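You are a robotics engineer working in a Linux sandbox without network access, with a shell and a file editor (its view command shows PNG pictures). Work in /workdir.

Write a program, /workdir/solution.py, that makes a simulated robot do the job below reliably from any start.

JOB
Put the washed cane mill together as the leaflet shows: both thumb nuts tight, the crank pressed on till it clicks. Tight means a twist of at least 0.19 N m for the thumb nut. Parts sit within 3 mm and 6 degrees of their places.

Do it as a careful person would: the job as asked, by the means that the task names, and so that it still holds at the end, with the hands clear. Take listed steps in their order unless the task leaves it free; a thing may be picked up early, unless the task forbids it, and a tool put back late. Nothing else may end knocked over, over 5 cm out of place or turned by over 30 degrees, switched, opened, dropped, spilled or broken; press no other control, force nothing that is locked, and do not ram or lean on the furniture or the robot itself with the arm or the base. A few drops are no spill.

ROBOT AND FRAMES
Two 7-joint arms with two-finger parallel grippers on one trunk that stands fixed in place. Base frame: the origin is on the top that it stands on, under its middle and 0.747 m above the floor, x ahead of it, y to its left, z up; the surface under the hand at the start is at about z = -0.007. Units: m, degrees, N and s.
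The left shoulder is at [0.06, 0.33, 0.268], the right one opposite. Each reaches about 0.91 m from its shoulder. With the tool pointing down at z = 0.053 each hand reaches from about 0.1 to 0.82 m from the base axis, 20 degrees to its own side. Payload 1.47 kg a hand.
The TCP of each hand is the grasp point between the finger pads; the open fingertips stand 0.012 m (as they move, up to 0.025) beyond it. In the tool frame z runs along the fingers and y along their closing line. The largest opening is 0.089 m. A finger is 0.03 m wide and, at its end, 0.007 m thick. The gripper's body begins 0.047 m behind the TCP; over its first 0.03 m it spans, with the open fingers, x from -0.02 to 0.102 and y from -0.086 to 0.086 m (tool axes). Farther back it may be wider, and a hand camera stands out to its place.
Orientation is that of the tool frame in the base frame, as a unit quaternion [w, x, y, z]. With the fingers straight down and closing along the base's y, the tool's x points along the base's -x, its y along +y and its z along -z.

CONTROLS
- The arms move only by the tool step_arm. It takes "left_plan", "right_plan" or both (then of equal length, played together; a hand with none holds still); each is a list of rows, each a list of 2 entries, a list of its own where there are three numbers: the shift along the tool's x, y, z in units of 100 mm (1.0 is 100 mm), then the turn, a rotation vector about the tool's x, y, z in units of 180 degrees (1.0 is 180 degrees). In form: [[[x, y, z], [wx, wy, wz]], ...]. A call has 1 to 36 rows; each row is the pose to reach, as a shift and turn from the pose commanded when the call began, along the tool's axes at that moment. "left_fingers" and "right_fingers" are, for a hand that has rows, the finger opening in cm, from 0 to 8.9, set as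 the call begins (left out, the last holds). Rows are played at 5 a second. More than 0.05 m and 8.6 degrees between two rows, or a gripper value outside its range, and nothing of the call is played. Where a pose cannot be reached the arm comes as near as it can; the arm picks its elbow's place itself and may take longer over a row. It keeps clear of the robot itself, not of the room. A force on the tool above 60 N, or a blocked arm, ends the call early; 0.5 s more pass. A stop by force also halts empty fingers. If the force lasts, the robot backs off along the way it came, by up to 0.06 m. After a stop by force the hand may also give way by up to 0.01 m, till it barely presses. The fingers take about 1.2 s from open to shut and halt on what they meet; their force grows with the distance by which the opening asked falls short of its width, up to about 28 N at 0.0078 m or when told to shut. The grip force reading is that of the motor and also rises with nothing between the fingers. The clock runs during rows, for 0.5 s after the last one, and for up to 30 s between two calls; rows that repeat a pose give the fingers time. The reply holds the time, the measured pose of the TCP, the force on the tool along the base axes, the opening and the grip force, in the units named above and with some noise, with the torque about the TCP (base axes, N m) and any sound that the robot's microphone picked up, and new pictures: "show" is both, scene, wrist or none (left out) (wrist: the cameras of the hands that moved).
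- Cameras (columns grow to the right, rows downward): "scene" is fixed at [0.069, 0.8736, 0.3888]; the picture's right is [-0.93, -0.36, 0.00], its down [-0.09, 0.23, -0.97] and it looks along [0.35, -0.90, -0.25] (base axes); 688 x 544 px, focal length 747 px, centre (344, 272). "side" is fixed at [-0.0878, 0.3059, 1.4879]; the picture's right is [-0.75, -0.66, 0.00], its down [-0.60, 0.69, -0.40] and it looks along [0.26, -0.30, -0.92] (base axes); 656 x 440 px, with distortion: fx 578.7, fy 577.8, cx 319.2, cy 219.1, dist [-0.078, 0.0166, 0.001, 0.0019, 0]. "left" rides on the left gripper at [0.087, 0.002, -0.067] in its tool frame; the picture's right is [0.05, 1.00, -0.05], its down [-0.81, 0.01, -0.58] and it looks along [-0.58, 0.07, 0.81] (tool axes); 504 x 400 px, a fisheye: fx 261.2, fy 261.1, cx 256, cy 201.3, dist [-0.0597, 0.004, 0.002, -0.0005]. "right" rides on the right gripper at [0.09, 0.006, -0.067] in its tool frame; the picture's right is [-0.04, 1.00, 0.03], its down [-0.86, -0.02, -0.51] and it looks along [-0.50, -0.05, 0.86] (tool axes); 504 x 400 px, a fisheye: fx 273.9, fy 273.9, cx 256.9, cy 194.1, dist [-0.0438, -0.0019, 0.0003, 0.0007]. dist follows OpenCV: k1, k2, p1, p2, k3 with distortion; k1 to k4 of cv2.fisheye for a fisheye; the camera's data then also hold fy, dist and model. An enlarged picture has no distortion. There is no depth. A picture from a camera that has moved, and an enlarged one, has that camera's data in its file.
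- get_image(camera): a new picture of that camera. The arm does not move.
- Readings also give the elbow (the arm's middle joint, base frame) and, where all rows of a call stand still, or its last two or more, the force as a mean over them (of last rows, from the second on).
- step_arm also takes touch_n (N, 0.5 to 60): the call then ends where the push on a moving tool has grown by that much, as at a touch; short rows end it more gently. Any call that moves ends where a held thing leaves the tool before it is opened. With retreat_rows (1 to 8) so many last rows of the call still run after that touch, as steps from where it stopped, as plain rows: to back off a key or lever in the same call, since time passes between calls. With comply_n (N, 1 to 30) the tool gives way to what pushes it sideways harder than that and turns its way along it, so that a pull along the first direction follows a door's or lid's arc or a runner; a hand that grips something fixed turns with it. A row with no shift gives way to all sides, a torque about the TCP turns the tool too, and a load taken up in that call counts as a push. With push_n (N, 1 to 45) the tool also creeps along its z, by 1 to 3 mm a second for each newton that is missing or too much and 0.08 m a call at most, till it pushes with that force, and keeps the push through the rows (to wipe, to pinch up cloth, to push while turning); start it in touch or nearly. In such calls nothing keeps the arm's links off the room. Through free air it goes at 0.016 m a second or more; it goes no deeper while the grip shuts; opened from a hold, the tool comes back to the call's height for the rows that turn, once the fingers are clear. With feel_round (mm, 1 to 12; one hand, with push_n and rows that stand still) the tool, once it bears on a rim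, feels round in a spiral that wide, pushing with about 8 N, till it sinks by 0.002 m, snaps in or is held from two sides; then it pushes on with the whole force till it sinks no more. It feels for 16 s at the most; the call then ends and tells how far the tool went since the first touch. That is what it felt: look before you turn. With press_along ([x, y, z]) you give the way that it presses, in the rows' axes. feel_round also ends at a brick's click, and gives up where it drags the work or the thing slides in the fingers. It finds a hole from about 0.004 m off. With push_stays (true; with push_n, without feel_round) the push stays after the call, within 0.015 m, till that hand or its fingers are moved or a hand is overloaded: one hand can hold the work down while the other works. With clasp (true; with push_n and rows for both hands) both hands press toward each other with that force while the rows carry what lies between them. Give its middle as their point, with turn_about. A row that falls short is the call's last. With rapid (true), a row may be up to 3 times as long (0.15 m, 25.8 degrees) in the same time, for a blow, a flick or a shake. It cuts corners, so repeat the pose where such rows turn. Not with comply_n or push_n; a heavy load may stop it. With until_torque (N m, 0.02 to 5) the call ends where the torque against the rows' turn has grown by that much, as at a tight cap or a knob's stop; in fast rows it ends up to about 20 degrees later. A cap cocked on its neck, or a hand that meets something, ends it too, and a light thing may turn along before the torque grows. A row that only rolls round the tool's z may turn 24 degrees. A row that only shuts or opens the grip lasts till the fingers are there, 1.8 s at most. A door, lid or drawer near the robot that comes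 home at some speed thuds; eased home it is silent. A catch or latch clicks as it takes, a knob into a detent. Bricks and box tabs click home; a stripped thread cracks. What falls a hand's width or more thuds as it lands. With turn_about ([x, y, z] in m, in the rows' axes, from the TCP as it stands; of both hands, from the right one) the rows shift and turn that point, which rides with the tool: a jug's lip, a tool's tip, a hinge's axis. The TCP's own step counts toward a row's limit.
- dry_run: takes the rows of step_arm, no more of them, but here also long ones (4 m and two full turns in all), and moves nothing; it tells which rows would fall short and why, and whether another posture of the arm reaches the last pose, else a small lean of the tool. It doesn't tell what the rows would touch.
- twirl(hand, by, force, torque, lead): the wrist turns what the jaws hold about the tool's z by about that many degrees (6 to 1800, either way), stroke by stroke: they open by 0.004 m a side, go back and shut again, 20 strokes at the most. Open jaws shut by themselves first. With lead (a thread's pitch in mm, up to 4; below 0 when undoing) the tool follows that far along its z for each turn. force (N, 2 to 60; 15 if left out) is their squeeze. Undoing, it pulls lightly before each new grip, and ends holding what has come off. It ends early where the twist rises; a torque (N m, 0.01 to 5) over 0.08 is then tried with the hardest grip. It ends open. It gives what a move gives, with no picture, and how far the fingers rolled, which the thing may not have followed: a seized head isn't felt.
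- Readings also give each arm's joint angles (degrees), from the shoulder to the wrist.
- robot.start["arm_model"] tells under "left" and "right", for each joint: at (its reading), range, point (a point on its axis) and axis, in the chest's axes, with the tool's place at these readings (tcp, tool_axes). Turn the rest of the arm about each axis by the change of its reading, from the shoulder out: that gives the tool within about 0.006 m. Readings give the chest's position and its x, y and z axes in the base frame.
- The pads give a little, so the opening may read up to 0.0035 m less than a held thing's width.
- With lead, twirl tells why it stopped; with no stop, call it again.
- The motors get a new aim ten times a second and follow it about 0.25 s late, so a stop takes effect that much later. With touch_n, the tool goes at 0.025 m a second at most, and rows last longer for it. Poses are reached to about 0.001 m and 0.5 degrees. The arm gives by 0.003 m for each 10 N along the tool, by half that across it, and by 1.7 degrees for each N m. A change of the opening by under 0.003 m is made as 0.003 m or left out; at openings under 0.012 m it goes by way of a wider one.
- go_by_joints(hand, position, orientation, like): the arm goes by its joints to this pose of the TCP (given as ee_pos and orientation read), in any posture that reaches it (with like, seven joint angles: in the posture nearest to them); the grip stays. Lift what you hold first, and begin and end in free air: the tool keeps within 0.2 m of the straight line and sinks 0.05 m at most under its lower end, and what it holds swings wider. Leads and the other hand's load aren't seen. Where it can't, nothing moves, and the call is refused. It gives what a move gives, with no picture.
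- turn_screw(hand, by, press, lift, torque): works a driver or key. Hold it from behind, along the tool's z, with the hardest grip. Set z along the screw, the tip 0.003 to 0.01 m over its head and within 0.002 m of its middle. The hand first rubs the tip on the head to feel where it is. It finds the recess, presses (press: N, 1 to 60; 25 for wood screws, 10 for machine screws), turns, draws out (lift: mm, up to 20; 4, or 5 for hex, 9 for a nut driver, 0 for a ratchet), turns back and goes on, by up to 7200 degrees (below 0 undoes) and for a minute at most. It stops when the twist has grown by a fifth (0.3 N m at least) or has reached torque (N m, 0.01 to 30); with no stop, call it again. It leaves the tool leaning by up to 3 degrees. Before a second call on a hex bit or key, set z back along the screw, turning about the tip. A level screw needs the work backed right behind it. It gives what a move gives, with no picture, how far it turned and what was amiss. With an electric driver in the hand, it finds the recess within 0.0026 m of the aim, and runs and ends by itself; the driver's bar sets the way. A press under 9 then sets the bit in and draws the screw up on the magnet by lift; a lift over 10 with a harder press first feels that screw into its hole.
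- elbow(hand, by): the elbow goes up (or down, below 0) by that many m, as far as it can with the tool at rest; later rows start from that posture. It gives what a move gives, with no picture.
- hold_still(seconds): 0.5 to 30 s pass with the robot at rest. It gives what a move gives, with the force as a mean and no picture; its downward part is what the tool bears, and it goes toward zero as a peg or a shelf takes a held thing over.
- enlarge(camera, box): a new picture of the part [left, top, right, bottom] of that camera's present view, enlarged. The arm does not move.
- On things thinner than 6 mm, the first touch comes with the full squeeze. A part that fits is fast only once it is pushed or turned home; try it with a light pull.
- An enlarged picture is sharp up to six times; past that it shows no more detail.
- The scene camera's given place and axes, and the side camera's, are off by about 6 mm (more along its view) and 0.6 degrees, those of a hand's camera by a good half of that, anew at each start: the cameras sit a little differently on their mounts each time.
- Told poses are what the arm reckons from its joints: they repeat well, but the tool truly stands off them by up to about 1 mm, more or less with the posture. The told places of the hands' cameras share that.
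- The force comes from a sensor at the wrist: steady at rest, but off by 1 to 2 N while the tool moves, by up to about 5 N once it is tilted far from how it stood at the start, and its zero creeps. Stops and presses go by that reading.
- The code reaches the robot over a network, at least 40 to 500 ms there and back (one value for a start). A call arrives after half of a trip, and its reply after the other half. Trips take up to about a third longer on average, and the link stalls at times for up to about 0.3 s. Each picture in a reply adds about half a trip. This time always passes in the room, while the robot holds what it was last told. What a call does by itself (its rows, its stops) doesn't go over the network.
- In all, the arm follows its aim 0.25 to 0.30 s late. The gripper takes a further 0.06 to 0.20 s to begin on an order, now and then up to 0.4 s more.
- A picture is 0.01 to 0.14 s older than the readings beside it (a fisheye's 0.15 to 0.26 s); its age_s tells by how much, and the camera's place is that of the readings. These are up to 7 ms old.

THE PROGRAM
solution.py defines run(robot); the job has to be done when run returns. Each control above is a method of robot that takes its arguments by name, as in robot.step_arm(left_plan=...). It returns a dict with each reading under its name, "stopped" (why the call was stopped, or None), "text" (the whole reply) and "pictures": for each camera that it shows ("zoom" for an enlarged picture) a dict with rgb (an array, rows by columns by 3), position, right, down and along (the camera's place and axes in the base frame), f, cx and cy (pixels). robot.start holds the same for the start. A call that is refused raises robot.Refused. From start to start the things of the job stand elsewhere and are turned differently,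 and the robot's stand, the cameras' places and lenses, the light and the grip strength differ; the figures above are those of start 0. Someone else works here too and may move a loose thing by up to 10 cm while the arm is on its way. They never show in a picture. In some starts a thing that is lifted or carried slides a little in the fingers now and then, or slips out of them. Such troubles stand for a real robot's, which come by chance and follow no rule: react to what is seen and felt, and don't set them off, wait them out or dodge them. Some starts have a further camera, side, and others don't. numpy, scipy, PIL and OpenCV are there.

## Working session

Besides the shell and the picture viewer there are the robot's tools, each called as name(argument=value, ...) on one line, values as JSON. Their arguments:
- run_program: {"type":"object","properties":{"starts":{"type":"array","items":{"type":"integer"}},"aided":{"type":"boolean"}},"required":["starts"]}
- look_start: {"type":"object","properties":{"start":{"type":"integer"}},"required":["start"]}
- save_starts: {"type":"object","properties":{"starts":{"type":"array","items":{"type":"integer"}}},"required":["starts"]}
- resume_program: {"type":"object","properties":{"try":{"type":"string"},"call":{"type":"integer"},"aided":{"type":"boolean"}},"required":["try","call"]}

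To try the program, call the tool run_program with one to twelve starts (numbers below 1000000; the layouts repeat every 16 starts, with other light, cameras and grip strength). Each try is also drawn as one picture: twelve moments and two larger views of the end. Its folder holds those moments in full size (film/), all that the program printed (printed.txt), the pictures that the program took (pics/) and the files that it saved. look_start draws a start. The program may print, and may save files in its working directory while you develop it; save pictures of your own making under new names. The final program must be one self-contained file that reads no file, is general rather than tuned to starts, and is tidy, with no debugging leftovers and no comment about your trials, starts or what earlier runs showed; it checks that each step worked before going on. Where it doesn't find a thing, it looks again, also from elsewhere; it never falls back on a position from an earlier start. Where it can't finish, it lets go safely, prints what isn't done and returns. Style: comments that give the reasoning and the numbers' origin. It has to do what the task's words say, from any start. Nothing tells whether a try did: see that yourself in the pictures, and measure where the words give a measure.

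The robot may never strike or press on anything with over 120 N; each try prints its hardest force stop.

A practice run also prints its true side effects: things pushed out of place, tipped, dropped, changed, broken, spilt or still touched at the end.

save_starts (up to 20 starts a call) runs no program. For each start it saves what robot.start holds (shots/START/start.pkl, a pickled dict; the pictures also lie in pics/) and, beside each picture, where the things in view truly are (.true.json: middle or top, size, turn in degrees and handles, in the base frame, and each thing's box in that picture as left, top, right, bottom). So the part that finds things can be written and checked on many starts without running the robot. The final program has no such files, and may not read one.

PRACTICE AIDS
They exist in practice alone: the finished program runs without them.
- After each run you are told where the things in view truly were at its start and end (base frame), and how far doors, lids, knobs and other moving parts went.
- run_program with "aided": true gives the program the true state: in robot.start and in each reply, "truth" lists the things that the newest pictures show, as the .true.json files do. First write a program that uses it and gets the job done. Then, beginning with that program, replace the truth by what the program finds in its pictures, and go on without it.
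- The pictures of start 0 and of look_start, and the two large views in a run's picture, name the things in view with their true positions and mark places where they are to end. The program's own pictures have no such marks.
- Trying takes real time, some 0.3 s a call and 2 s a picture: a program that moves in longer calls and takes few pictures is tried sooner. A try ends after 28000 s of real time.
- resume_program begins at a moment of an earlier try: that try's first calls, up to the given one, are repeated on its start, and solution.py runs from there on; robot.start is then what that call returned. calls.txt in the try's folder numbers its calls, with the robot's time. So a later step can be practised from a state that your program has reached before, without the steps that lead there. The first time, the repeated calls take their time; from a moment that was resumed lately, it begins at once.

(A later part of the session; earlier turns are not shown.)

```bash
cd /workdir && cat src/f_arm.py src/i_crew.py
```

```text
# ----------------------------------------------------------------------------
# An arm with its hand and camera
# ----------------------------------------------------------------------------

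# From arm_model: shoulder to elbow, elbow to wrist, the two offsets from there to the TCP,
# and the angles by which the roll joints' axes lie off the two links.
UPPER_ARM, FOREARM, WRIST_OUT, WRIST_BACK = 0.2977, 0.3512, 0.076, 0.247
UPPER_SKEW, FORE_SKEW = 10.2, 12.75
UPPER_LINK = Shape([rod(85, -80, 340)], step=20)
WIDEST = 0.089
GIVE = 0.0003       # metres that the arm gives for each newton
DOWN = np.diag([1.0, -1, -1, 1])    # fingers down, camera toward +x


class Trouble(Exception):
    """A step did not go as planned; the caller looks again and plans anew."""


class Refusal(Trouble):
    """A move could not be begun: the robot stands as before."""


class Stuck(Exception):
    """Going on would take force."""


class Lost(Trouble):
    """A part is no longer where it was thought to be."""

    def __init__(self, part, how):
        super().__init__(f"the {part.kind.name} {how}")
        self.part = part


def fingertip(width):
    """How far the tips stand beyond the TCP: they ride on 55 mm links, from 12 mm when open to 25 mm."""
    return np.sqrt(0.055 ** 2 - (width / 2 - 0.009) ** 2) - 0.030


def camera_pose(picture):
    u, _, vt = np.linalg.svd(np.array([picture["right"], picture["down"], picture["along"]]).T)
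    return pose(u @ vt, picture["position"])


@functools.cache
def finger_shape(width_mm):
    tip = fingertip(width_mm * MM) / MM
    return Shape([box((-17, 17), (width_mm / 2 - 1.5, width_mm / 2 + 9), (tip - 43, tip + 1)),
                  box((-10, 10), (width_mm / 2, width_mm / 2 + 17), (tip - 75, tip - 4))], step=10)


@functools.cache
def hand_balls(width_mm, gap_mm):
    """The hand as balls (x, y, z, radius; tool frame, m), open by a gap on each side of a part that wide.
    The radii hold the clearance wanted: 0.7 mm at the pads, 3 mm elsewhere."""
    tip, y = fingertip(width_mm * MM) / MM, width_mm / 2 + gap_mm
    half = [(x, y + 3, tip - back, 3.7) for back in (3, 10, 18, 27, 37) for x in (-12.5, -6, 0, 6, 12.5)]
    half += [(x, y + 3, tip - 1.2, 2.4) for x in (-14.7, 14.7)]
    half += [(x, y + 8, tip - back, 7) for back in (13, 23, 33, 44) for x in (-3, 3)]
    half += [(0, y + 12, tip - 48, 12), (0, y + 26, tip - 61, 12), (0, y + 39, tip - 73, 14), (0, 50, -72, 14)]
    half += [(x, across, -59, 15) for x in (-12, 12) for across in (10, 24, 38)]
    half += [(0, 24, -78, 30), (0, 18, -105, 36), (0, 13, -135, 41), (-45, 7, -93, 16), (-45, 7, -110, 16)]
    balls = [(x, side * y, z, r) for x, y, z, r in half for side in (-1, 1)]
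    balls += [(0, 0, -175, 45), (0, 0, -210, 45), (0, 0, -247, 52), (48, 0, -114, 12), (66, 0, -102, 12)]
    return np.array(balls) * MM


class Arm:
    def __init__(self, robot, side):
        self.robot, self.side = robot, side
        self.model, self.chest = robot.start["arm_model"][side], np.array(robot.start["chest position"])
        self.shoulder = self.chest + self.model["point"][0]
        # The left arm's roll joints count the other way round.
        self.signs = np.array([1] * 7 if side == "right" else [-1, 1, -1, 1, -1, 1, -1])
        self.lens = robot.start["pictures"][side]
        self.read(robot.start)
        self.aim, self.mount = self.T, invert(self.T) @ camera_pose(self.lens)
        self.correction = np.eye(4)     # from the camera's told pose to its true one
        self.gains = np.ones(3)         # take the colour cast out of this camera's pictures
        self.parked = False
        self.refused = []               # poses that the robot would not go to
        self.held = self.hold = None    # the part in the fingers, and its pose in the tool frame
        self.grasp = None
        self.sounds = ""

    def read(self, reply):
        w, x, y, z = reply[self.side + "_orientation"]
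        self.T = pose(Rotation.from_quat([x, y, z, w]).as_matrix(), reply[self.side + "_ee_pos"])
        self.width = reply[self.side + "_gripper_width"]
        self.force, self.torque = np.array(reply[self.side + "_ft_force"]), np.array(reply[self.side + "_torque"])
        self.joints = self.signs * reply[self.side + "_joint angles"]
        return reply

    def call(self, control, aim=None, **arguments):
        """Rows count from the commanded pose, which isn't told: it is kept track of as `aim`."""
        try:
            reply = self.read(getattr(self.robot, control)(**arguments))
        except self.robot.Refused as refusal:
            raise Refusal(f"{control} was refused: {refusal}") from None
        self.aim = self.T if aim is None or reply["stopped"] else aim
        self.sounds += " ".join(line for line in reply["text"].splitlines() if line.startswith("heard"))
        if self.held:
            self.held.T = self.T @ self.hold
            if "left the tool" in (reply["stopped"] or "") or self.width < 0.4 * self.grasp.width:
                part, self.held = self.held, None
                raise Lost(part, "slipped out of the fingers")
        return reply

    def posture(self, T):
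        """Joint angles for tool poses with the elbow straight up, whether they are in easy reach, and points along the forearm."""
        x, z = T[..., :3, 0], T[..., :3, 2]
        wrist = flange = T[..., :3, 3] - WRIST_BACK * z - self.shoulder
        for i in range(10):
            out, length = unit(wrist * [1, 1, 0]), np.clip(norm(wrist), 0.06, UPPER_ARM + FOREARM - 1e-4)
            rise = np.arcsin(unit(wrist)[..., 2])
            upper = rise + np.arccos((UPPER_ARM ** 2 + length ** 2 - FOREARM ** 2) / (2 * UPPER_ARM * length))
            fore = (rise - np.arccos((FOREARM ** 2 + length ** 2 - UPPER_ARM ** 2) / (2 * FOREARM * length))
                    - np.radians(FORE_SKEW))
            along, hinge = out * np.cos(fore)[..., None] + Z * np.sin(fore)[..., None], np.cross(out, Z)
            offset = unit(along - dot(along, z)[..., None] * z if i else np.cross(hinge, z))
            change = flange - WRIST_OUT * offset - wrist
            wrist = wrist + change * (0.6 if i else 1)
        bent = np.cross(z, offset)
        j2 = 90 - np.degrees(upper) - UPPER_SKEW
        j5 = np.degrees(np.arctan2(dot(np.cross(hinge, bent), along), dot(hinge, bent)))
        j7 = np.degrees(np.arctan2(dot(np.cross(offset, x), z), dot(offset, x)))
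        joints = np.stack([bearing(out), j2, 0 * j2, 90 - j2 - np.degrees(fore), j5, angle(along, z), j7], -1)
        # Keep off the stretched and the folded arm, the straight wrist, the own column and the joints' ends.
        easy = ((norm(wrist) < 0.635) & (norm(wrist[..., :2]) > 0.125) & (norm(change) < 0.003)
                & np.all((joints > [-115, -90, -1, 0, -125, 13, -155]) & (joints < [115, 100, 1, 178.5, 125, 150, 155]), axis=-1))
        elbow = UPPER_ARM * (out * np.cos(upper)[..., None] + Z * np.sin(upper)[..., None])
        return joints, easy, self.shoulder + np.array([wrist + share * (elbow - wrist) for share in (0, 0.2, 0.4, 0.6, 0.8, 1)])

    def tool_at(self, joints):
        T = pose(np.transpose(self.model["tool_axes"]), self.model["tcp"])
        for point, axis, degrees in reversed(list(zip(self.model["point"], self.model["axis"],
                                                      self.signs * joints - self.model["at"]))):
            T = turn(axis, degrees, np.array(point)) @ T
        return shift(self.chest) @ T

    def balls(self, T, width, gap=0.0):
        """Middles and radii of the balls that stand for the hand, its camera and the forearm."""
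        hand = np.vstack([hand_balls(round(width / MM), round(gap / MM)), [*apply(self.mount, -0.013 * Z), 0.022]])
        forearm = np.moveaxis(self.posture(T)[2], 0, -2)
        return np.concatenate([apply(T, hand[:, :3]), forearm], axis=-2), np.r_[hand[:, 3], [0.055] * 6]

    def elbow_room(self, middles, radii):
        """The gap that such balls leave to this arm's upper link and to the other arm, which waits upright."""
        hand, upper = middles[..., :-6, :] - self.shoulder, middles[..., -1:, :] - self.shoulder
        along = np.clip(dot(hand, upper) / UPPER_ARM ** 2, 0, 1)
        own = norm(hand - along[..., None] * upper) - radii[:-6] - 0.072
        other = norm(middles[..., :2] - self.shoulder[:2] * [1, -1]) - radii - np.where(middles[..., 2] > 0.15, 0.132, 0.07)
        return np.minimum(own.min(-1), other.min(-1))

    def held_out(self, azimuth, radius):
        return shift(self.shoulder) @ turn(Z, azimuth) @ shift((radius, 0, 0.11)) @ DOWN

    def swing_to(self, T):
        """By the joints, which also puts the elbow back up: under rows alone it drifts sideways."""
        x, y, z, w = Rotation.from_matrix(T[:3, :3]).as_quat().tolist()
        reply = self.call("go_by_joints", T, hand=self.side, position=T[:3, 3].tolist(), orientation=[w, x, y, z],
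                          like=(self.signs * self.posture(T)[0]).tolist())
        if reply["stopped"]:
            raise Trouble(reply["stopped"])

    def play(self, poses, fingers=None, **options):
        if fingers is not None:
            options[self.side + "_fingers"] = float(np.clip(fingers, 0, WIDEST) * 100)
        for i in range(0, len(poses), 36):
            steps = invert(self.aim) @ np.array(poses[i:i + 36])
            rows = np.stack([steps[:, :3, 3] * 10, turn_vector(steps) / 180], axis=1)
            reply = self.call("step_arm", self.aim @ steps[-1], **{self.side + "_plan": rows.tolist()}, **options)
            if reply["stopped"]:
                break
        return reply

    def move(self, T, **options):
        """A straight move that must get through. At 12 mm a row, a blow would end below 120 N:
        60 N at the stop, and 50 N more for the 15 mm that the arm runs on."""
        if stopped := self.play(line(self.aim, T, 0.012) + [T], **options)["stopped"]:
            raise Trouble(stopped)
        log('home', (self.T[:3, 3] - T[:3, 3]) / MM, turn_vector(self.T @ invert(T)))  #D
        if norm(self.T[:3, 3] - T[:3, 3]) > 0.005:
            raise Trouble("the arm fell short of its aim")
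        # The arm ends some 0.4 mm off, mostly by chance, so only a share of that is put down to sag.
        self.aim = blend(T, self.T, 0.25)

    def rise(self, height):
        self.move(shift(height * Z) @ self.aim)

    def feel_down(self, T, force, step=0.001):
        """Lines up over T and creeps down to it; tells whether something pushed back on the way."""
        start = shift((self.aim - T)[2, 3] * Z) @ T
        if not np.allclose(start, self.aim, atol=[0.01, 0.01, 0.01, 0.0003]):
            self.play(line(self.aim, start, 0.002))
        stopped = self.play(line(self.aim, T, step), touch_n=force)["stopped"]
        if stopped:
            self.aim = shift((self.T - T)[2, 3] * Z) @ T
        return bool(stopped)

    def press(self, force):
        """Pushes along the tool. The arm gives, so its aim then lies that much deeper than the tool."""
        aim, along = self.aim, self.aim[:3, 2]
        self.play([aim] * 8, push_n=force)
        self.aim = shift(along * (along @ (self.T[:3, 3] - aim[:3, 3] - GIVE * self.force))) @ aim

    def settle(self, fingers=None):
        """Stands still till the pictures, which lag by a quarter of a second, have caught up."""
        if fingers is not None and abs(fingers - self.width) > 0.003:
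            return self.play([self.aim] * 2, fingers)
        return self.call("hold_still", self.aim, seconds=0.5)

    def look(self, points):
        """An enlarged picture that takes in these points."""
        q = apply(invert(self.T @ self.mount @ self.correction), np.asarray(points))
        off_axis = np.arctan2(norm(q[:, :2]), q[:, 2])
        bent = off_axis * np.polyval([*self.lens["dist"][::-1], 1], off_axis ** 2)
        uv = unit(q[:, :2]) * bent[:, None] * [self.lens["f"], self.lens["fy"]] + [self.lens["cx"], self.lens["cy"]]
        limit = np.array(self.lens["rgb"].shape[1::-1])
        # No use in enlarging over six times; a box that is too wide can't be undistorted.
        half = np.clip(np.ptp(uv, axis=0).max() / 2, limit[0] / 12, 170)
        middle = np.clip((uv.min(0) + uv.max(0)) / 2, half, limit - half)
        box = [int(v) for v in (*(middle - half), *(middle + half))]
        picture = self.robot.enlarge(camera=self.side, box=box)["pictures"]["zoom"]
        # The camera's pose is told with more digits than the tool's; the mount's place improves with each reading.
        told = camera_pose(picture)
        T = told @ invert(self.mount)
        self.mount = shift(0.1 * (T[:3, 3] - self.T[:3, 3]) @ T[:3, :3]) @ self.mount
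        self.T = told @ invert(self.mount)
        return View(picture, told @ self.correction, self.screens(self.T, self.width), self.gains)

    def close_up(self, body):
        return self.look(ball(body.middle, 1.15 * body.radius + 0.004))

    def faces(self, points):
        camera = self.T @ self.mount
        return angle(points - camera[:3, 3], camera[:3, 2]) < 42

    def screens(self, T, width):
        """What the arm itself puts in its camera's way: the fingers and the upper link."""
        link = shift(self.shoulder) @ swing(Z, self.posture(T)[2][-1] - self.shoulder)
        return [Body(UPPER_LINK, link), *(Body(finger_shape(round(width / MM)), T @ turn(Z, a)) for a in (0, 180))]


def ball(middle, radius):
    return middle + radius * np.vstack([np.eye(3), -np.eye(3)])


def line(A, B, step):
    """Rows from A to B (without A), at most a step and 8 degrees apart."""
    n = int(max(norm(B[:3, 3] - A[:3, 3]) / step, norm(turn_vector(B @ invert(A))) / 8)) + 1
    return [blend(A, B, (i + 1) / n) for i in range(n)]


# ----------------------------------------------------------------------------
# Getting about, and looking round
# ----------------------------------------------------------------------------

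SIGHT = unit((-0.36, 0, 1))     # in the tool frame: 20 degrees off the tool, it passes clear of the open fingers
ATTITUDES = np.array([turn(Z, side) @ turn(Y, slant) @ turn(Z, heading - side) @ DOWN @ swing(SIGHT, Z)
                      for slant in (0, 15, 30, 45) for side in range(0, 360 if slant else 1, 30)
                      for heading in range(0, 360, 15)])


class Crew:
    """The two arms in their scene. One works at a time, while the other waits out at its side."""

    def __init__(self, robot):
        self.arms, self.scene = [Arm(robot, side) for side in ("left", "right")], Scene()

    def passable(self, arm, poses):
        middles, radii = arm.balls(poses, arm.width)
        if np.any(arm.elbow_room(middles, radii) < 0):
            return False
        if arm.held:
            load = apply(arm.hold, arm.held.shape.skin * arm.held.size * MM)
            middles, radii = np.concatenate([middles, apply(poses, load)], axis=-2), np.r_[radii, [0.003] * len(load)]
        return np.all(self.scene.room(middles, radii, self.scene.bodies(arm.held)) > 0.008)

    def swing(self, arm, T):
        """Swings over to T: directly if that way is free, else with the hand drawn in."""
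        def free(stops):
            postures = [arm.joints] + [arm.posture(stop)[0] for stop in stops]
            way = [arm.tool_at(joints) for a, b in itertools.pairwise(postures) for joints in np.linspace(a, b, 14)[1:]]
            return self.passable(arm, np.array(way[:-1]))

        start, end = arm.held_out(arm.joints[0], 0.3), arm.held_out(arm.posture(T)[0][0], 0.3)
        for stops in itertools.chain(filter(free, ([T], [start, T], [end, T])), [[start, end, T]] * 2):
            if len(stops) > 1: log('via', len(stops), free(stops))  #D
            with contextlib.suppress(Refusal):
                for stop in stops:
                    arm.swing_to(stop)
                return
        arm.refused.append(T)
        raise Refusal("the arm finds no way there")

    def park(self, arm):
        if not arm.parked:
            self.swing(arm, arm.held_out(70 * np.sign(arm.shoulder[1]), 0.42))
            arm.parked = True

    def travel(self, arm, T):
        self.park(self.arms[arm is self.arms[0]])
        arm.parked = False
        self.swing(arm, T)

    def stand_over(self, target, distance, toward=Z, heading=0, arms=None):
        """Brings a camera to look at the target, from as nearly that direction as it can, and returns its arm.
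        The hand's heading counts from the line that runs from the shoulder out to the target."""
        choices = []
        for arm in arms or self.arms:
            poses, back = ATTITUDES.copy(), -ATTITUDES[:, :3, :3] @ SIGHT
            poses[:, :3, 3] = target + distance * back - poses[:, :3, :3] @ arm.mount[:3, 3]
            joints, easy, _ = arm.posture(poses)
            # In degrees off the direction: a twisted wrist, the own shoulder in the picture and a change of arms cost too.
            cramped = np.maximum(0.22 - norm((target + back * 0.28 - arm.shoulder)[:, :2]), 0)
            cost = (angle(back, toward) + np.abs(joints[:, 4]) / 4 + 200 * cramped + 8 * arm.parked
                    + np.abs(wrap(bearing(poses[:, :3, 0]) - bearing(target - arm.shoulder) - heading)) / 6)
            usable = easy & (poses[:, 2, 3] > self.scene.ceiling + 0.03)
            choices += zip(cost[usable], itertools.repeat(arm), poses[usable])
        for _, arm, T in sorted(choices, key=lambda choice: choice[0]):
            if self.passable(arm, T):
                with contextlib.suppress(Refusal):
                    self.travel(arm, T)
                    arm.settle(WIDEST)
                    return arm
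        raise Trouble("there is no place to look from")

    def find_mill(self):
        """Looks along the table, from the middle outward, for the mill's base."""
        for y in (0.0, -0.2, 0.2, -0.45, 0.45):
            target = np.array([0.35, y, 0])
            arm = self.stand_over(target, 0.55)
            for _, (mill, *_) in search(arm.look(ball(target, 0.36)[[0, 1, 3, 4]]), [MILL], 0, 1)[:2]:
                view = arm.look(ball(mill.middle, 1.15 * mill.radius))
                for reach in (0.016, 0.006):
                    fit(mill, [view], reach=reach, give=(0.02,) * 3, lean=(1, 1, 10))
                log('mill', y, mill.support, mill.seen, mill.T[:3, 3] / MM, bearing(mill.T[:3, 0]))  #D
                if mill.support > 0.55 and mill.seen > 400:
                    self.scene.mill = mill
                    return
        raise Trouble("the mill's base is nowhere to be seen")

    def calibrate(self):
        """The hands' cameras sit some millimetres off their told places, and the holes leave about one.
        So each camera sees the mill from seven sides, and what makes all views agree is taken as true:
        the cameras' places, the mill's pose and the kit's size."""
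        mill, sightings = self.scene.mill, []
        for arm in sorted(self.arms, key=lambda arm: arm.parked):
            target = mill.world((0, -25, 50))
            for distance, slant, side, heading in ((0.52, 10, 180, 0), (0.33, 20, 110, 110), (0.48, 45, 100, 110), (0.38, 45, 0, 0),
                                                   (0.30, 20, 0, 0), (0.48, 45, -100, -110), (0.33, 20, -110, -110)):
                toward = (turn(Z, bearing(target - arm.shoulder) + side) @ turn(Y, slant))[:3, 2]
                self.stand_over(target, distance, toward, heading, [arm])
                view = arm.look(ball(mill.middle, 1.05 * mill.radius))
                sightings.append((arm, view, view.T, Part(MILL, mill.T, mill.size)))
            arm.gains = colour_gains([view for owner, view, _, _ in sightings if owner is arm])
        marks = np.array([(-100, 0, 150), (100, 0, 150), (-100, -50, 40), (100, 30, 40)])

        def unpack(x):
            placed = shift(x[12:15] * MM) @ turn(x[15:18], about=mill.T[:3, 3]) @ level
            return {arm: shift(c[:3] * MM) @ turn(c[3:]) for arm, c in zip(self.arms, (x[:6], x[6:12]))}, placed, 1 + x[18] / 100

        def misfit(x):
            corrections, T, size = unpack(x)
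            # One picture can't tell a large mill from a near one: the marks scale about the lens.
            errors = [seen * size - apply(invert(told @ corrections[arm]) @ T, marks * size * MM) for arm, told, seen in good]
            return np.r_[np.ravel(np.divide(errors, (0.0004, 0.0004, 0.0008))), x[:12] / np.tile([3, 3, 5, 0.4, 0.4, 0.4], 2), x[15:17] / 0.05, x[18] / 3]

        for reach in (0.014, 0.003):
            good = [(arm, told, apply(invert(view.T), seen.world(marks)) / seen.size) for arm, view, told, seen in sightings
                    if fit(seen, [view], reach=reach, give=(0.02,) * 3, lean=(1, 1, 2)) > 0.5]
            log('calib', [round(s.support, 2) for *_, s in sightings])  #D
            if any(sum(owner is arm for owner, _, _ in good) < 3 for arm in self.arms):
                raise Trouble("the mill's base doesn't show clearly enough")
            level = shift(mill.T[:3, 3]) @ turn(Z, bearing(mill.T[:3, 0]))
            solution = least_squares(misfit, np.zeros(19), loss="soft_l1", f_scale=1.5)
            log(solution.x.round(2), 'rms', np.std(solution.fun[:-15]) / 2, np.abs(solution.fun[:-15]).reshape(-1, 12).max(1) / 2)  #D
            corrections, mill.T, mill.size = unpack(solution.x)
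            for arm, view, told, seen in sightings:
                arm.correction, view.T, seen.T, seen.size = corrections[arm], told @ corrections[arm], mill.T, mill.size

    def survey_views(self, sideways):
        """Pictures of the whole table from six places, at about two pixels a millimetre."""
        mill = self.scene.mill
        for x, y in ((-400, -175), (-400, 175), (0, 175), (0, -175), (400, -175), (400, 130))[::1 if sideways < 0 else -1]:
            arm = self.stand_over(mill.world((x, y, 0)), 0.52, mill.T[:3, :3] @ (sideways, 0.4 if y < 0 else -0.1, 1))
            for dx, dy in itertools.product((-100, 100), (-90, 90)):
                yield arm.look(mill.world([(x + dx + a, y + dy + b, 0) for a in (-135, 135) for b in (-125, 125)]))

    def survey(self, fallen=False):
        """Looks the table over from two sides, and from further ones while parts are missing."""
        views = []
        for sides in ((-0.3, 0.3), (0,), (-0.6, 0.6)):
            views += [view for side in sides for view in self.survey_views(side)]
            self.scene.recognise(views, fallen)
            if not any(map(self.scene.short_of, KINDS)):
                break
            fallen = True

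    def review(self, arm, point, *without):
        """Checks that the loose parts within the hand's sweep round a point still lie as they did."""
        scene = self.scene
        for part in scene.loose():
            skin = part.world(part.shape.skin)
            if part not in without and norm((skin - point)[:, :2]).min() < 0.13 and arm.faces(skin).all():
                if views := scene.showing(part, [arm.close_up(part)], 0.7):
                    seen = Part(part.kind, part.T, part.size)
                    scene.likeness(seen, views, give=(0.005, 0.005, 0.001), lean=(2, 2, 10), instead_of=part)
                    log('review', part.kind.name, seen.likeness, 'was', part.likeness, (seen.middle - part.middle) / MM)  #D
                    if seen.likeness < 0.55 * min(part.likeness, SURE):
                        raise Lost(part, "isn't where it was seen")
                    part.T = seen.T

    def seek(self):
        """Looks round the places where parts went missing: they may have been moved by 0.1 m, or have rolled."""
        scene = self.scene
        while scene.lost:
            place, views = scene.lost.pop(), []
            for sides in (((0, -0.3), (0, 0.3)), ((-0.3, 0), (0.3, 0))):
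                if any(map(scene.short_of, KINDS)):
                    for side in sides:
                        arm = self.stand_over(place, 0.45, (*side, 1))
                        views += [arm.look(ball(place + (x, y, 0), 0.14)) for x in (-0.07, 0.07) for y in (-0.07, 0.07)]
                    scene.recognise(views, fallen=True)
```

```bash
cd /workdir && cat src/h_plan.py src/c_parts.py
```

```text
# ----------------------------------------------------------------------------
# Choosing grasps. Costs have no unit: 1 is a slight drawback, such as a tool
# that leans by 45 degrees.
# ----------------------------------------------------------------------------

GAP = 0.003         # the open fingers pass this far off each side: three times what the cameras err by
HOP = 4.0           # the cost of setting a part down and taking it up anew
STEEPEST = 62       # leaning further, the wrist comes down on the table
RISES = np.array([0, 4, 9, 16, 25, 37, 52, 70, 92, 118, 150]) * MM


def spins(count):
    return np.array([turn(Z, 360 * i / count) for i in range(count)])


class Grasp:
    """The tool's pose in the part's frame. Turned round a part's own axis, it counts as the same grasp."""

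    def __init__(self, grip, T, width, cost=0.0):
        self.grip, self.T, self.width, self.cost = grip, T, width, cost
        self.hand = hand_balls(round(width / MM), round(GAP / MM))


@functools.cache
def grasps_for(kind, size):
    """Every way of laying the pads on a grip's patch: from all round its closing line, off centre, deep and shallow."""
    part, found = Body(kind.shape, np.eye(4), size), []
    for grip in kind.grips:
        width, centre = grip.width * size * MM, part.world(grip.corners.mean(0))
        patch = part.world(list(itertools.product(*(np.unique(np.linspace(a, b, 12)) for a, b in grip.corners.T)))) - centre
        hand = hand_balls(round(width / MM), 1)
        for degrees, flip in itertools.product(range(0, 360, 15), (0, 180) if kind.turns == 1 else (0,)):
            R = turn(grip.closing, degrees) @ swing(Y, grip.closing) @ turn(Z, flip)
            q = patch @ R[:3, :3] / MM
            end = q[:, 2].max()
            depths = [depth for depth in (-2.5, 0, 2, 4.5, 8) if depth < end - 3] + [end - 1.5, end + 4]
            for offset, depth in itertools.product((0, -5.5, 5.5, -11, 11), depths):
                borne = q[(np.abs(q[:, 0] - offset) < 14) & (q[:, 2] < depth) & (q[:, 2] > depth - 39)]
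                T = shift(centre) @ R @ shift((offset * MM, 0, depth * MM - fingertip(width)))
                if len(borne) > len(q) / 4 and np.all(part.distance(apply(T, hand[:, :3])) > hand[:, 3] - 0.0003):
                    # A long line of contact keeps the part from pivoting between the pads.
                    found.append(Grasp(grip, T, width, grip.cost + abs(offset) / 12 + 8 / norm(np.ptp(borne, axis=0)) + depth / 200))
    return found


class Stop:
    """A pose that the part has on its way. Of the poses that look the same, any will do."""

    def __init__(self, T, turns, final=False):
        self.T, self.poses, self.final = T, T @ spins(turns), final


# The cost of a whole route, and its first leg: the arm takes the part with its tool at `tool` and brings it to `stop`.
Carry = collections.namedtuple("Carry", "cost planner arm grasp tool stop", defaults=[None] * 5)


def cheapest(carries):
    return min(carries, key=lambda carry: carry.cost, default=Carry(np.inf))


class Planner:
    """Finds the cheapest way for one part. Hands always come down and go up plumb, however the tool leans."""

    def __init__(self, crew, part, *ignored):
        self.scene, self.arms, self.part = crew.scene, crew.arms, part
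        self.bodies = self.scene.bodies(part, *ignored)
        # Teeth are brought into step later, by a slight turn of the wrist.
        self.turns = part.kind.turns if part.kind.turns in (1, 2) else 24

    def lift(self, T):
        return max(self.scene.ceiling - Part(self.part.kind, T, self.part.size).bottom, 0.06)

    def rough_costs(self, arm, stop, tools, hand):
        """What can be told at a glance: the lean, whether the arm is about long enough, and the table."""
        lean, flange = angle(tools[..., :3, 2], -Z), tools[..., :3, 3] - WRIST_BACK * tools[..., :3, 2] - arm.shoulder
        within = (lean < STEEPEST) & (norm(flange + self.lift(stop.T) * Z) < 0.71) & (norm(flange[..., :2]) > 0.15)
        above = (tools[..., 2, :3] @ np.swapaxes(hand[..., :3], -1, -2) - hand[..., None, :, 3]).min(-1) + tools[..., 2, 3] > self.scene.level
        return np.where(within & above & (np.abs(tools[..., 2, 1]) < 0.5), (lean / (20 if stop.final else 45)) ** 2, np.inf)

    def costs(self, arm, stop, grasp, slack=0.0):
        """The cost of this grasp at each of the stop's poses; endless where it can't be had. Slack lessens the clearances."""
        tools, lift, placed = stop.poses @ grasp.T, self.lift(stop.T), Body(self.part.shape, stop.T, self.part.size)
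        hand = grasp.hand - (0, 0, 0, slack)
        costs = self.rough_costs(arm, stop, tools, hand)
        for rises, bodies in ((RISES[:1], self.bodies), (RISES[:7], [placed]), (RISES[RISES < lift], self.bodies)):
            live = np.isfinite(costs)
            if not live.any():
                return costs
            swept = apply(tools[live], hand[:, :3]) + rises[:, None, None, None] * Z
            room = self.scene.room(swept, hand[:, 3], bodies, enough=0.008)
            costs[live] += np.where(room.min(0) < 0, np.inf, 0)
        costs[live] += 2 * (1 - room.mean(0) / 0.008)
        ends = np.array([tools[live], shift(lift * Z) @ tools[live]])
        joints, easy, _ = arm.posture(ends)
        middles, radii = arm.balls(ends, grasp.width, GAP)
        elbow_room = arm.elbow_room(middles, radii)
        free = easy & (elbow_room > 0) & (self.scene.room(middles[..., -7:, :], radii[-7:], self.bodies) > 0.003)
        costs[live] += np.where(free.all(0), ((joints[0] / [300, 1e3, 1e3, 1e3, 100, 1e3, 250]) ** 2).sum(-1), np.inf)
        # The robot may refuse to come close to itself, and is likely to where it did before.
        costs[live] += np.maximum(1 - elbow_room.min(0) / 0.03, 0) + np.maximum(joints[0, :, 3] - 172, 0) / 7
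        for T in arm.refused:
            costs[live] += 3 * np.maximum(1 - norm(((ends[1] - T) @ arm.mount)[:, :3, 3]) / 0.12, 0)
        # The camera should have a free line to the part.
        sight = np.linspace((tools[live] @ arm.mount)[:, :3, 3], tools[live, :3, 3], 8, axis=1)
        costs[live] += np.minimum(-self.scene.room(sight, 0.01, self.bodies, enough=0) / 0.01, 1)
        return costs

    def has_headroom(self, stop):
        """Whether the part itself passes the loose ones. Neighbours often touch, so it may graze them."""
        skin = Body(self.part.shape, stop.T, self.part.size).world(self.part.shape.skin)
        loose = [body for body in self.bodies if body in self.scene.parts and not body.fitted]
        return self.scene.room(skin + np.arange(0.006, 0.15, 0.006)[:, None, None] * Z, 0.0, loose).min() > -0.0012

    def resting_stops(self, rests=None):
        """Ways to lay the part on the bare table: at the freest spot in easy reach of each arm, and of both."""
        scene, part = self.scene, self.part
        spots = np.array([(x, y, scene.level + 0.004) for x in np.arange(0.1, 0.66, 0.02) for y in np.arange(-0.7, 0.7, 0.02)])
        spots = spots[[scene.on_table(spot, border=100) for spot in spots]]
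        room = np.min([body.distance(spots, within=0.2) for body in scene.bodies()], axis=0) - part.radius
        stretch = np.array([np.abs(norm((spots - arm.shoulder)[:, :2]) - 0.4) for arm in self.arms])
        chosen = {np.argmax(np.where(room > 0.005, np.minimum(room, 0.09) - 2 * off ** 2, -9)) for off in (*stretch, stretch.max(0))}
        for spot, rest in itertools.product(spots[list(chosen)], rests or part.kind.rests):
            for heading in range(0, 1 if rest[2, 2] > 0.999 and self.turns > 2 else 360, 45):
                lying = Body(part.shape, turn(Z, heading) @ rest, part.size)
                foot = np.r_[lying.middle[:2], lying.world(part.shape.hull)[:, 2].min()]
                yield Stop(shift(np.r_[spot[:2], scene.level] - foot) @ lying.T, self.turns)

    def route(self, ends, between=()):
        """The first carry of the cheapest chain that leads to one of the ends.

        All grasps begin with their rough costs; only those on the route that looks best are examined, till it holds."""
        grasps, stops = grasps_for(self.part.kind, self.part.size), [Stop(self.part.T, self.turns), *between, *ends]
        poses, own = np.array([grasp.T for grasp in grasps]), np.array([grasp.cost + HOP for grasp in grasps])
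        hands, final = np.array([grasp.hand for grasp in grasps]), np.array([grasp.grip.serves_to_fit(grasp.T) for grasp in grasps])
        table = np.full((len(stops), len(self.arms), len(grasps)), np.inf)
        for row, stop in zip(table, stops):
            if self.has_headroom(stop):
                tools = stop.poses @ poses[:, None]
                row[:] = [np.where(final | (not stop.final), self.rough_costs(arm, stop, tools, hands).min(1), np.inf) for arm in self.arms]
        carries, examined = np.array([(table + row + own).min((1, 2)) for row in table]), {}
        while len(examined) < 4000:
            total, before = dijkstra(carries, indices=0, return_predecessors=True)
            way = [len(stops) - len(ends) + np.argmin(total[-len(ends):])]
            if np.isinf(total[way[0]]):
                break
            while way[0]:
                way.insert(0, before[way[0]])
            used = [(s, *np.unravel_index(np.argmin(table[a] + table[b] + own), table.shape[1:]))
                    for a, b in itertools.pairwise(way) for s in (a, b)]
            self.used, self.examined, self.stops = used, examined, stops  #D
            if all(key in examined for key in used):
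                _, a, g = used[0]
                return Carry(total[way[-1]], self, self.arms[a], grasps[g], examined[used[0]] @ grasps[g].T, stops[way[1]])
            for s, a, g in set(used) - set(examined):
                costs = self.costs(self.arms[a], stops[s], grasps[g])
                table[s, a, g], examined[s, a, g] = costs.min(), stops[s].poses[costs.argmin()]
                carries[s] = carries[:, s] = (table + table[s] + own).min((1, 2))
        return Carry(np.inf)


# ----------------------------------------------------------------------------
# The kit's drawings, measured from enlarged pictures, in millimetres at size 1.
# The mill's frame: origin on the table under the middle roller, x toward the
# cup's end, y toward the back. Each part is drawn upright, as it is fitted.
# ----------------------------------------------------------------------------

DECK, POST_TOP, STUD_TOP, SEAT_FLOOR = 47.3, 130.45, 155.5, 3.7
ROLLERS_X, POSTS_X = (0.0, -54.0, 54.0), (-106.1, 106.1)
SEAT, FEED_SLOT, CHUTE_SLOT = (56.8, -102.3), (-27.05, -42.7, 33.3), (56.9, -53.2, 30.2)
SHANK, FLANGE, STUB, PLATE, CUP_HEIGHT, SPIGOT = 11.32, 7.62, 14.95, 11.2, 30.1, 9.8
SLOT_DEPTH, HUB, HUB_BORE, BOARD, TEETH = 14.05, 21.5, 17.5, 5.7, 14


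def socket(x, y, z, half_length):
    """The walls of a slot, the pillar under them, and the slot itself."""
    across = (x - half_length - 3.6, x + half_length + 3.6)
    return ([box(across, (y - 6.55, y + 6.55), (z, z + SLOT_DEPTH)), box(across, (y - 6.55, -40), (4, z), drawn=False)],
            slot((x - half_length, x + half_length), (y - 2.95, y + 2.95), (z, z + SLOT_DEPTH)))


def mill_shape():
    (feed_walls, feed_slot), (chute_walls, chute_slot) = socket(*FEED_SLOT, 24.2), socket(*CHUTE_SLOT, 10.17)
    post = [(0, DECK), (9.42, DECK), (9.42, POST_TOP), (3.74, POST_TOP), (3.74, 153.5), (2.8, STUD_TOP), (0, STUD_TOP)]
    seat = [(0, 0), (32.14, 0), (32.14, 10.4), (27.16, 10.4), (25.27, 8.45), (25.27, SEAT_FLOOR), (0, SEAT_FLOOR)]
    return Shape([box((-121.2, 121.2), (-35.95, 34.1), (2, DECK)), box((-128.3, 128.3), (-59.2, 38.4), (0, 4.2)),
                  box((-121.2, 121.2), (-47.3, -30), (2, 33.2)), box((-89.6, 89.6), (29.3, 33.7), (42, 52.85)),
                  *feed_walls, *chute_walls, Lathe(seat, shift((*SEAT, 0))),
                  *(Lathe(post, shift((x, 0, 0))) for x in POSTS_X)],
                 [feed_slot, chute_slot, *(bore(9.8, 34.2, DECK, x) for x in ROLLERS_X)], step=3.5)


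def roller_shape(height):
    tooth = [(x, side * y, z) for x, y in ((22.5, 2.8), (29.37, 1.5)) for side in (-1, 1) for z in (77.3, 83.4)]
    return Shape([Lathe([(0, 0), (4.5, 0), (5.63, 1.2), (5.63, STUB), (22.6, STUB), (23.6, 15.85), (23.6, 72.8),
                         (23.25, 88.0), (5.63, 88.0), (5.63, height - 1.2), (4.5, height), (0, height)]),
                  Convex(tooth + [(22.5, 0, 72.6), (22.5, 0, 88.1)], copies=TEETH)], step=2.5)


def chute_shape():
    slope = shift((0, 1.2, 14.5)) @ turn(X, 3.0)
    return Shape([box((-9.5, 9.5), (-1.9, 1.9), (0, 15)), box((-13.2, 13.2), (-42.0, 14.3), (0, 1.9), slope),
                  *(box(x, (-42.0, 14.3), (0, 11.8), slope) for x in ((-13.2, -11.35), (11.35, 13.2)))])


class Grip:
    """Where the pads may go: their closing line, the width there, and the patch between two corners
    that they bear on. Only a final grip serves to fit the part; the others serve to turn it over.
    What is to be screwed or pressed on must be held with the tool on its axis."""

    def __init__(self, closing, width, corner, opposite, final=True, on_axis=False, cost=0.0):
        self.closing, self.width, self.final, self.on_axis, self.cost = unit(closing), width, final, on_axis, cost
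        self.corners = np.array([corner, opposite], float)

    def serves_to_fit(self, tool):
        return self.final and (not self.on_axis or tool[2, 2] < -0.999 and norm(tool[:2, 3]) < 0.002)


class Kind:
    """A sort of part. rests: its directions that may point up as it is laid on the table; falls: further ones after a fall.
    turns: into how many equal turns round its z it looks the same (0: it is round)."""

    def __init__(self, name, count, shape, colours, turns, rests, falls=(), grips=()):
        self.name, self.count, self.shape, self.colours = name, count, shape, colours
        self.turns, self.grips = turns, grips
        self.rests, self.falls = ([turn(Y, 180) if angle(up, -Z) < 1 else swing(up, Z) for up in ups] for ups in (rests, falls))


def roller(name, count, height):
    return Kind(name, count, roller_shape(height), ("brown", "grey"), TEETH, [Z, (1, 0, 0.086)], [],
                [Grip(Y, 11.3, (0, 0, 90), (0, 0, height - 1.5)), Grip(Y, 47.2, (0, 0, 35), (0, 0, 68), cost=0.5)])


MILL = Kind("mill", 1, mill_shape(), ("green",), 1, [Z])
BUSH = Kind("bush", 6, Shape([Lathe([(6.15, 0), (8.38, 0), (9.46, 1.1), (9.46, SHANK), (13.23, SHANK), (13.23, 18.94),
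                                     (7.35, 18.94), (6.15, 17.7)])], step=1.5),
            ("yellow",), 0, [Z, X, (1, 0, 0.37)], [-Z],
            [Grip(Y, 26.5, (0, 0, SHANK), (0, 0, 18.9)), Grip(Y, 18.9, (0, 0, 1), (0, 0, 10), final=False)])
LONG_ROLLER, SHORT_ROLLER = roller("long-axle roller", 1, 137.1), roller("short-axle roller", 2, 112.6)
FEED_PLATE = Kind("feed plate", 1, Shape([box((-23.57, 23.57), (-2.33, 2.33), (0, 69.9))],
                                         [bore(15.2, -2.33, 2.33, 0, 43.4, turn(X, 90))]),
                  ("red",), 2, [Z], [Y, X, -Z],
                  [Grip(Y, 4.7, (-20, 0, 56), (20, 0, 69.9)), Grip(X, 47.1, (0, -2.3, 46), (0, 2.3, 69.9)),
                   Grip(Y, 4.7, (-22, 0, 2), (22, 0, 28), final=False)])
CUP = Kind("cup", 1, Shape([Lathe([(0, 0), (23.45, 0), (24.63, 1.35), (24.63, CUP_HEIGHT), (21.47, CUP_HEIGHT),
                                   (21.47, 3.9), (0, 3.9)])]),
           ("grey",), 0, [Z], [-Z, X],
           [Grip(Y, 49.3, (0, 0, 13), (0, 0, CUP_HEIGHT)), Grip(Y, 49.3, (0, 0, 2), (0, 0, 18), final=False)])
STRAINER = Kind("strainer", 1, Shape([Lathe([(0, 0), (18.6, 0), (20.75, 1.73), (20.75, SPIGOT), (25.92, SPIGOT),
                                             (25.92, 18.37), (17.8, 18.37), (17.8, 2.6), (0, 2.6)])]),
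                ("yellow",), 0, [Z], [-Z, X],
                [Grip(Y, 52.0, (0, 0, SPIGOT), (0, 0, 18.37)), Grip(Y, 41.5, (0, 0, 1.7), (0, 0, 9), final=False)])
CHUTE = Kind("chute", 1, chute_shape(), ("grey",), 1, [(0, 0.364, 1)], [X, -X, (0, 0.052, -1)],
             [Grip(X, 26.4, (0, -30, 14), (0, -2, 25)), Grip((0, 1, 0.052), 56.3, (-13, -12.8, 14), (13, -13.4, 25), final=False)])
TOP_PLATE = Kind("top plate", 1, Shape([box((-121.2, 121.2), (-19.8, 19.8), (0, PLATE))],
                                       [*(bore(10.1, 0, PLATE, x) for x in ROLLERS_X),
                                        *(bore(4.58, 0, PLATE, x) for x in POSTS_X)], step=3),
                 ("green",), 2, [Z], [Y], [Grip(Y, 39.7, (-16, 0, 0), (16, 0, PLATE))])
NUT = Kind("thumb nut", 2, Shape([Lathe([(4.05, 0), (8.4, 0), (8.4, 4.9), (13.45, 4.9), (13.45, 15.17), (4.05, 15.17)])],
                                 step=1.5),
           ("grey",), 0, [Z], [-Z, X],
           [Grip(Y, 28.2, (0, 0, 4.9), (0, 0, 15.1), on_axis=True), Grip(Y, 16.8, (0, 0, 0), (0, 0, 4.4), final=False)])
CRANK = Kind("crank", 1, Shape([Lathe([(7.3, 0), (12.27, 0), (12.27, HUB), (0, HUB), (0, HUB_BORE), (6, HUB_BORE), (6, 1.3)]),
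                                box((9, 111.9), (-6.95, 6.95), (8.0, 15.3)),
                                Lathe([(0, 15.3), (9.45, 15.3), (9.45, 56.4), (6.6, 59.2), (0, 59.2)], shift((102.6, 0, 0)))]),
             ("red", "brown"), 1, [(-0.028, 1, 0), (-0.028, -1, 0), (-0.08, 0, 1)], [],
             [Grip(Y, 24.5, (0, 0, 3), (0, 0, HUB), on_axis=True), Grip(X, 18.9, (102.6, 0, 22), (102.6, 0, 56), final=False),
              Grip(Z, 7.4, (35, -7, 11.65), (70, 7, 11.65), final=False)])
KINDS = (BUSH, LONG_ROLLER, SHORT_ROLLER, FEED_PLATE, CUP, STRAINER, CHUTE, TOP_PLATE, NUT, CRANK)


class Step:
    """One part's place in the mill's frame, how far above that it first can touch,
    and how proud of it it may stay when merely set on (mm; the job allows 3 in the end)."""

    def __init__(self, kind, where, place, entry, proud=2.2):
        self.kind, self.name, self.place, self.entry, self.proud = kind, f"{kind.name} {where}", np.array(place), entry, proud
        self.part = None    # the part, once it is seen to sit there


def leaflet():
    sides, plate_top = ("middle", "left", "right"), POST_TOP + PLATE
    roller_foot = DECK + FLANGE - STUB
    rollers = list(zip((LONG_ROLLER, SHORT_ROLLER, SHORT_ROLLER), sides, ROLLERS_X))
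    return [*(Step(BUSH, f"in the base ({side})", (x, 0, DECK - SHANK), SHANK) for _, side, x in rollers),
            *(Step(kind, f"in its bush ({side})", (x, 0, roller_foot), STUB, proud=4) for kind, side, x in rollers),
            Step(FEED_PLATE, "in the wide slot", FEED_SLOT, SLOT_DEPTH, proud=5),
            Step(CUP, "in its seat", (*SEAT, SEAT_FLOOR), 7),
            Step(STRAINER, "on the cup", (*SEAT, SEAT_FLOOR + CUP_HEIGHT - SPIGOT), SPIGOT),
            Step(CHUTE, "in the small slot", CHUTE_SLOT, SLOT_DEPTH, proud=5),
            Step(TOP_PLATE, "on the posts", (0, 0, POST_TOP), STUD_TOP - POST_TOP),
            *(Step(BUSH, f"in the top plate ({side})", (x, 0, plate_top - SHANK),
                   roller_foot + kind.shape.high[2] - plate_top + SHANK) for kind, side, x in rollers),
            *(Step(NUT, f"tight on its stud ({side})", (x, 0, plate_top), STUD_TOP - plate_top, proud=10.5)
              for side, x in zip(sides[1:], POSTS_X)),
            Step(CRANK, "clicked onto the long axle", (0, 0, roller_foot + LONG_ROLLER.shape.high[2] - HUB_BORE), HUB_BORE, proud=5)]


# What is fixed to the table round the mill, in the mill's frame. The two draining boards grow with the kit,
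# about middles that stay put; the leaflet's stand and the wall are always the same.
BOARDS = (
    ((-291.2, -19.3, 0),
     Shape([box((-118.5, 118.5), (-90.2, 90.2), (-20, BOARD)), box((-118.5, 118.5), (27.8, 84.8), (3, 22))], step=5)),
    ((308.1, 17.3, 0),
     Shape([box((-133, 134.5), (-105.5, 107.5), (-20, BOARD)), box((-35.3, -12), (51.5, 79.6), (3, 13.4)),
            box((104, 130), (82.1, 95.1), (3, 19.8)), box((106, 124.4), (52.5, 59.7), (3, 20.3)),
            box((-87.4, -78), (-105, -56), (3, 15.1)), box((73.6, 83), (-105, -56), (3, 15.1)),
            box((20.5, 77.2), (58.6, 72.5), (3, 18.9))], [slot((24, 73.7), (62.1, 69.1), (BOARD, 18.9))], step=5)))
FURNITURE = (Shape([Convex([(x, y, z) for x in (119, 551) for y, z in ((202, 0), (351, 266), (370, 0))])], step=10),
             Shape([box((-1000, 1000), (440, 540), (0, 1200))], step=50))
TABLE_X, TABLE_Y = (-630, 620), (-400, 420)
# The robot's own feet, columns and camera pole, in the base frame.
STANDS = (*(Shape([box((-25, 145), (y - 63, y + 63), (-10, 10)), rod(64, 0, 330, 60, y)], step=10) for y in (-330, 330)),
          Shape([rod(60, -10, 40), Convex([(x + back, y, z) for x in (-35, 35) for y in (-30, 30)
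                                           for back, z in ((0, 0), (-95, 820))])], step=10))
```

```bash
cd /workdir && cat ins.py | head -40; python3 ins.py 026 | cut -c1-330
```

```text
import re,glob,pickle,sys
for d in sorted(glob.glob('runs/'+sys.argv[1]+('' if '_' in sys.argv[1] else '_start*'))):
    out=[]
    for l in open(d+'/log.txt'):
        if '== carry' in l:
            m=re.search(r' c(\d+).*carry (.*?) \|',l); n=m.group(2); out.append('\n'+('ub' if 'in the top' in n else n[:2])+(n[n.index('(')+1].upper() if '(' in n else '')+(f'@{m.group(1)}' if len(sys.argv)>3 else '')+':')
        elif '] try' in l: out.append('|')
        elif '] twist' in l: out.append('t')
        elif m:=re.search(r'\] in \((.*?)\) \[(.*?)\] \[(.*?)\]',l):
            v=list(map(float,m.group(2).split())); out.append(f'{v[2]:.0f},')
    L=[x for x in ''.join(out).split('\n') if x and not x.endswith(':')]
    if len(sys.argv)>2: print(d[9:],' '.join(x[:int(sys.argv[2])] for x in L))
    else: print(d[9:],' '.join(x.split(':')[0]+str(x.count('|'))+('t' if 't' in x.split('|')[-1] else '') for x in L))
start0 buM1 buL1 buR1t loM1 shL1 shR1 fe1 cu1 st1 ch1 to1 ubM1 ubL1 ubR1 thL1 thR1 cr1
start10 buM1 buL1 buR11t buR11t buR11t buR11t buR11t buR11t buR11t buR11t buR11t buR1t loM1 shL1 shR1 fe2 cu1 st1 ch1 to1 ubM1 ubL11t ubL11t ubL11t ubL11t ubL11t ubL11t ubL11t ubL11t ubL11t ubL11t
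start12 buM1 buL11t buL11t buL1t buR1t loM1 shL1 shR1 fe11 fe11
start13 buM1 buL3 buR1t loM1 shL1 shR1 fe3 cu1 st1 ch8 to1 ubM1 ubL1 ubR1 thL1
start14 buM11t buM11t buM11t buM11t buM11t buM11t buM11t buM11t buM6t buL1 buR1 loM1 shL1 shR1 fe1 cu1 st1 ch1 to1 ubM3t
start15 buM2t buL1 buR1 loM1 shL1 shR1 fe1 cu1
start27 buM1 buL1 buR1 loM2 loM1 shL1 shR11 shR11
start5 buM1t buL1t buR1 loM1 shL1 shR1 fe1 cu1 st1 ch1 to1 ubM11t ubM11t ubM11t ubM4t ubM11t ubM11t ubM11t ubM11t ubM11t
start6 buM1 buL1t buR1t loM1 shL1 shR1 fe3 cu1 st1 ch8 to1 ubM1 ubL1 ubR1 thL1 thR1 cr1
start9 buM3t buL3t buR2 loM1 shL1 shR1 fe1 cu1 st1 ch1 to1 ubM4t ubL1 ubR1 thL1 thR1 cr1
```

```bash
cd /workdir && python3 ins.py 026_start10 30 | cut -c1-260 | head -40
```

```text
start10 buM:|-0, buL:|-0, buR:|9,9,t9,9,t9,9,|11,11,t11, buR:|10,10,t10,10,t7,7,|10,10, buR:|9,7,7,t8,t7,7,|10,10,t9,9 buR:|7,7,t8,t7,7,|10,10,t10,10 buR:|7,7,t7,t7,|11,11,t11,11,t buR:|9,7,7,t8,t9,|11,11,t11,11 buR:|10,9,t10,10,t7,7,|11,11,t buR:|8,8,t7,t7,|1
```

```bash
cd /workdir && python3 ins.py 026_start10 400 1 | tr ' ' '\n' | grep -E "^(buR|ubL)" | sed -n '1,3p;10,12p' | cut -c1-330; echo; python3 ins.py 026_start14 400 1 | tr ' ' '\n' | grep -E "^(buM|ubM)" | sed -n '1,2p;9,10p' | cut -c1-330; echo;  python3 ins.py 026_start12 400 1 | tr ' ' '\n' | grep -E "^(buL|buR)" | cut -c1-330; echo; python3 ins.py 026_start5 400 1 | tr ' ' '\n' | grep -E "^(ubM|buM|buL)" | head -6| cut -c1-330
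```

```text
buR@200:|9,9,t9,9,t9,9,|11,11,t11,11,t11,11,|7,7,t7,t7,|10,10,t11,10,10,t11,10,|10,10,t10,10,t11,11,|7,7,t7,t7,|7,7,t7,t7,|10,10,10,t10,10,t10,10,|7,7,t6,6,t6,|11,10,t10,10,t8,8,|10,8,8,t8,t8,
buR@390:|10,10,t10,10,t7,7,|10,10,t11,8,8,t8,|8,8,t8,t8,|10,10,t10,10,t11,10,10,|11,11,t11,11,t11,11,|11,11,t10,10,t10,10,|9,9,t9,8,7,7,t7,|11,11,t11,11,t11,11,|11,8,6,6,t7,t7,|10,10,t10,8,8,t8,|10,9,9,8,8,t8,t8,
buR@587:|9,7,7,t8,t7,7,|10,10,t9,9,t9,9,|8,8,t8,8,t8,|9,9,t7,7,t7,|10,7,7,t8,t8,|7,7,t7,t7,|8,8,t8,t7,|10,10,t10,10,t10,10,|7,7,t7,t7,|10,10,t10,10,t10,10,|10,10,t8,8,t8,
buR@1887:|8,8,t7,t-0,
ubL@2206:|8,8,t8,8,t8,8,|8,8,t9,9,t10,|8,8,t8,7,t7,7,|9,8,t9,9,t8,8,|8,9,t9,9,t8,8,|12,12,t12,12,t12,12,|9,8,t9,8,t8,8,|11,10,10,t10,10,t11,|8,8,t8,8,t8,8,|9,9,t8,8,t9,|12,12,t8,8,t8,8,
ubL@2403:|9,9,t9,9,t9,9,|10,10,t10,10,t12,|8,7,t8,7,t8,7,|8,8,t8,8,t9,8,|8,8,t9,9,t9,8,8,|8,8,t9,8,t8,8,|9,9,t9,9,t9,8,|12,12,t12,12,t12,12,|8,8,t8,8,t8,8,|9,9,t8,8,t9,9,|11,11,t8,8,t8,8,

buM@124:|11,11,t11,t10,|11,11,t10,10,t11,11,|10,10,t10,t9,|11,11,t11,11,t11,11,|10,10,t10,t10,10,|10,10,t10,t10,|10,10,t9,t9,|11,11,t11,11,t11,11,|10,10,t10,t10,|10,10,10,t10,t10,10,|10,10,t11,11,t11,
buM@308:|11,11,t11,t11,|11,11,t11,11,t11,11,|10,10,t9,t10,|11,11,t10,10,t10,11,|10,10,t10,10,t11,11,|10,10,t10,t10,|10,10,t10,t10,|11,11,t11,11,t11,11,|9,9,t9,t9,|10,10,t10,10,t10,10,|10,10,t10,10,10,t10,
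buM@1590:|11,11,t8,8,t10,|10,10,t10,10,t10,10,|10,10,t8,8,t9,|11,10,10,t11,11,t10,10,|10,10,t10,10,t10,10,|10,10,t-0,
ubM@1979:|11,11,t11,11,t11,11,|36,36,t33,33,t31,31,|31,31,t11,11,t-1,

buL@152:|9,9,t9,9,t9,|11,11,t10,10,t10,10,|10,10,t10,t10,|11,11,t11,10,10,t10,|10,10,t11,11,t10,10,|10,10,t10,10,t10,10,|10,10,t10,t10,|11,11,t11,11,t11,11,|10,10,t10,t10,|10,10,t11,11,t10,10,|9,9,t9,t9,
buL@337:|9,9,t9,9,t9,9,|11,11,t11,11,t10,10,|9,9,t10,t10,10,|11,10,t10,10,t9,9,|9,9,t9,t9,|10,10,t10,10,t10,|10,10,t10,t7,7,|11,11,t11,11,t11,11,|10,10,t10,t8,8,|10,10,t10,10,t10,10,|9,9,t10,t7,7,
buL@532:|9,9,t10,9,9,t9,-1,
buR@605:|9,9,t8,-1,

buM@124:|10,10,t11,t11,0,
buL@159:|11,11,t-0,
ubM@460:|11,11,t11,t11,|37,37,t34,34,t24,24,|34,34,t34,t23,23,|34,34,t34,t23,23,|34,34,t34,t23,23,|34,34,t34,34,t23,23,|34,34,t34,t23,23,|35,35,t35,35,t23,23,|34,34,t34,33,t24,24,|34,34,t34,34,t24,24,|35,35,t35,35,t35,35,
ubM@648:|34,34,t34,t24,24,|34,34,t34,t23,23,|34,34,t34,34,t23,23,|34,34,t34,34,t23,23,|34,34,t34,34,t23,23,|34,34,t34,34,t23,23,|35,35,t35,35,t35,35,|35,35,t35,35,t35,35,|34,34,t34,34,t23,23,|34,33,t34,33,t23,23,|35,35,t35,35,t35,35,
ubM@841:|34,34,t34,t23,23,|34,34,t34,34,t23,23,|34,34,t34,34,t23,23,|34,34,t34,34,t23,23,|34,34,t34,34,t24,24,|34,34,t34,34,t23,23,|34,34,t34,34,t24,24,|35,35,t35,35,t35,35,|34,34,t34,34,t23,23,|35,34,33,33,t33,t24,24,|35,35,t35,35,t35,35,
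ubM@1035:|35,35,t33,33,t34,|35,35,t35,35,t35,35,|34,34,t34,34,t34,|34,34,t35,10,10,t10,10,
```

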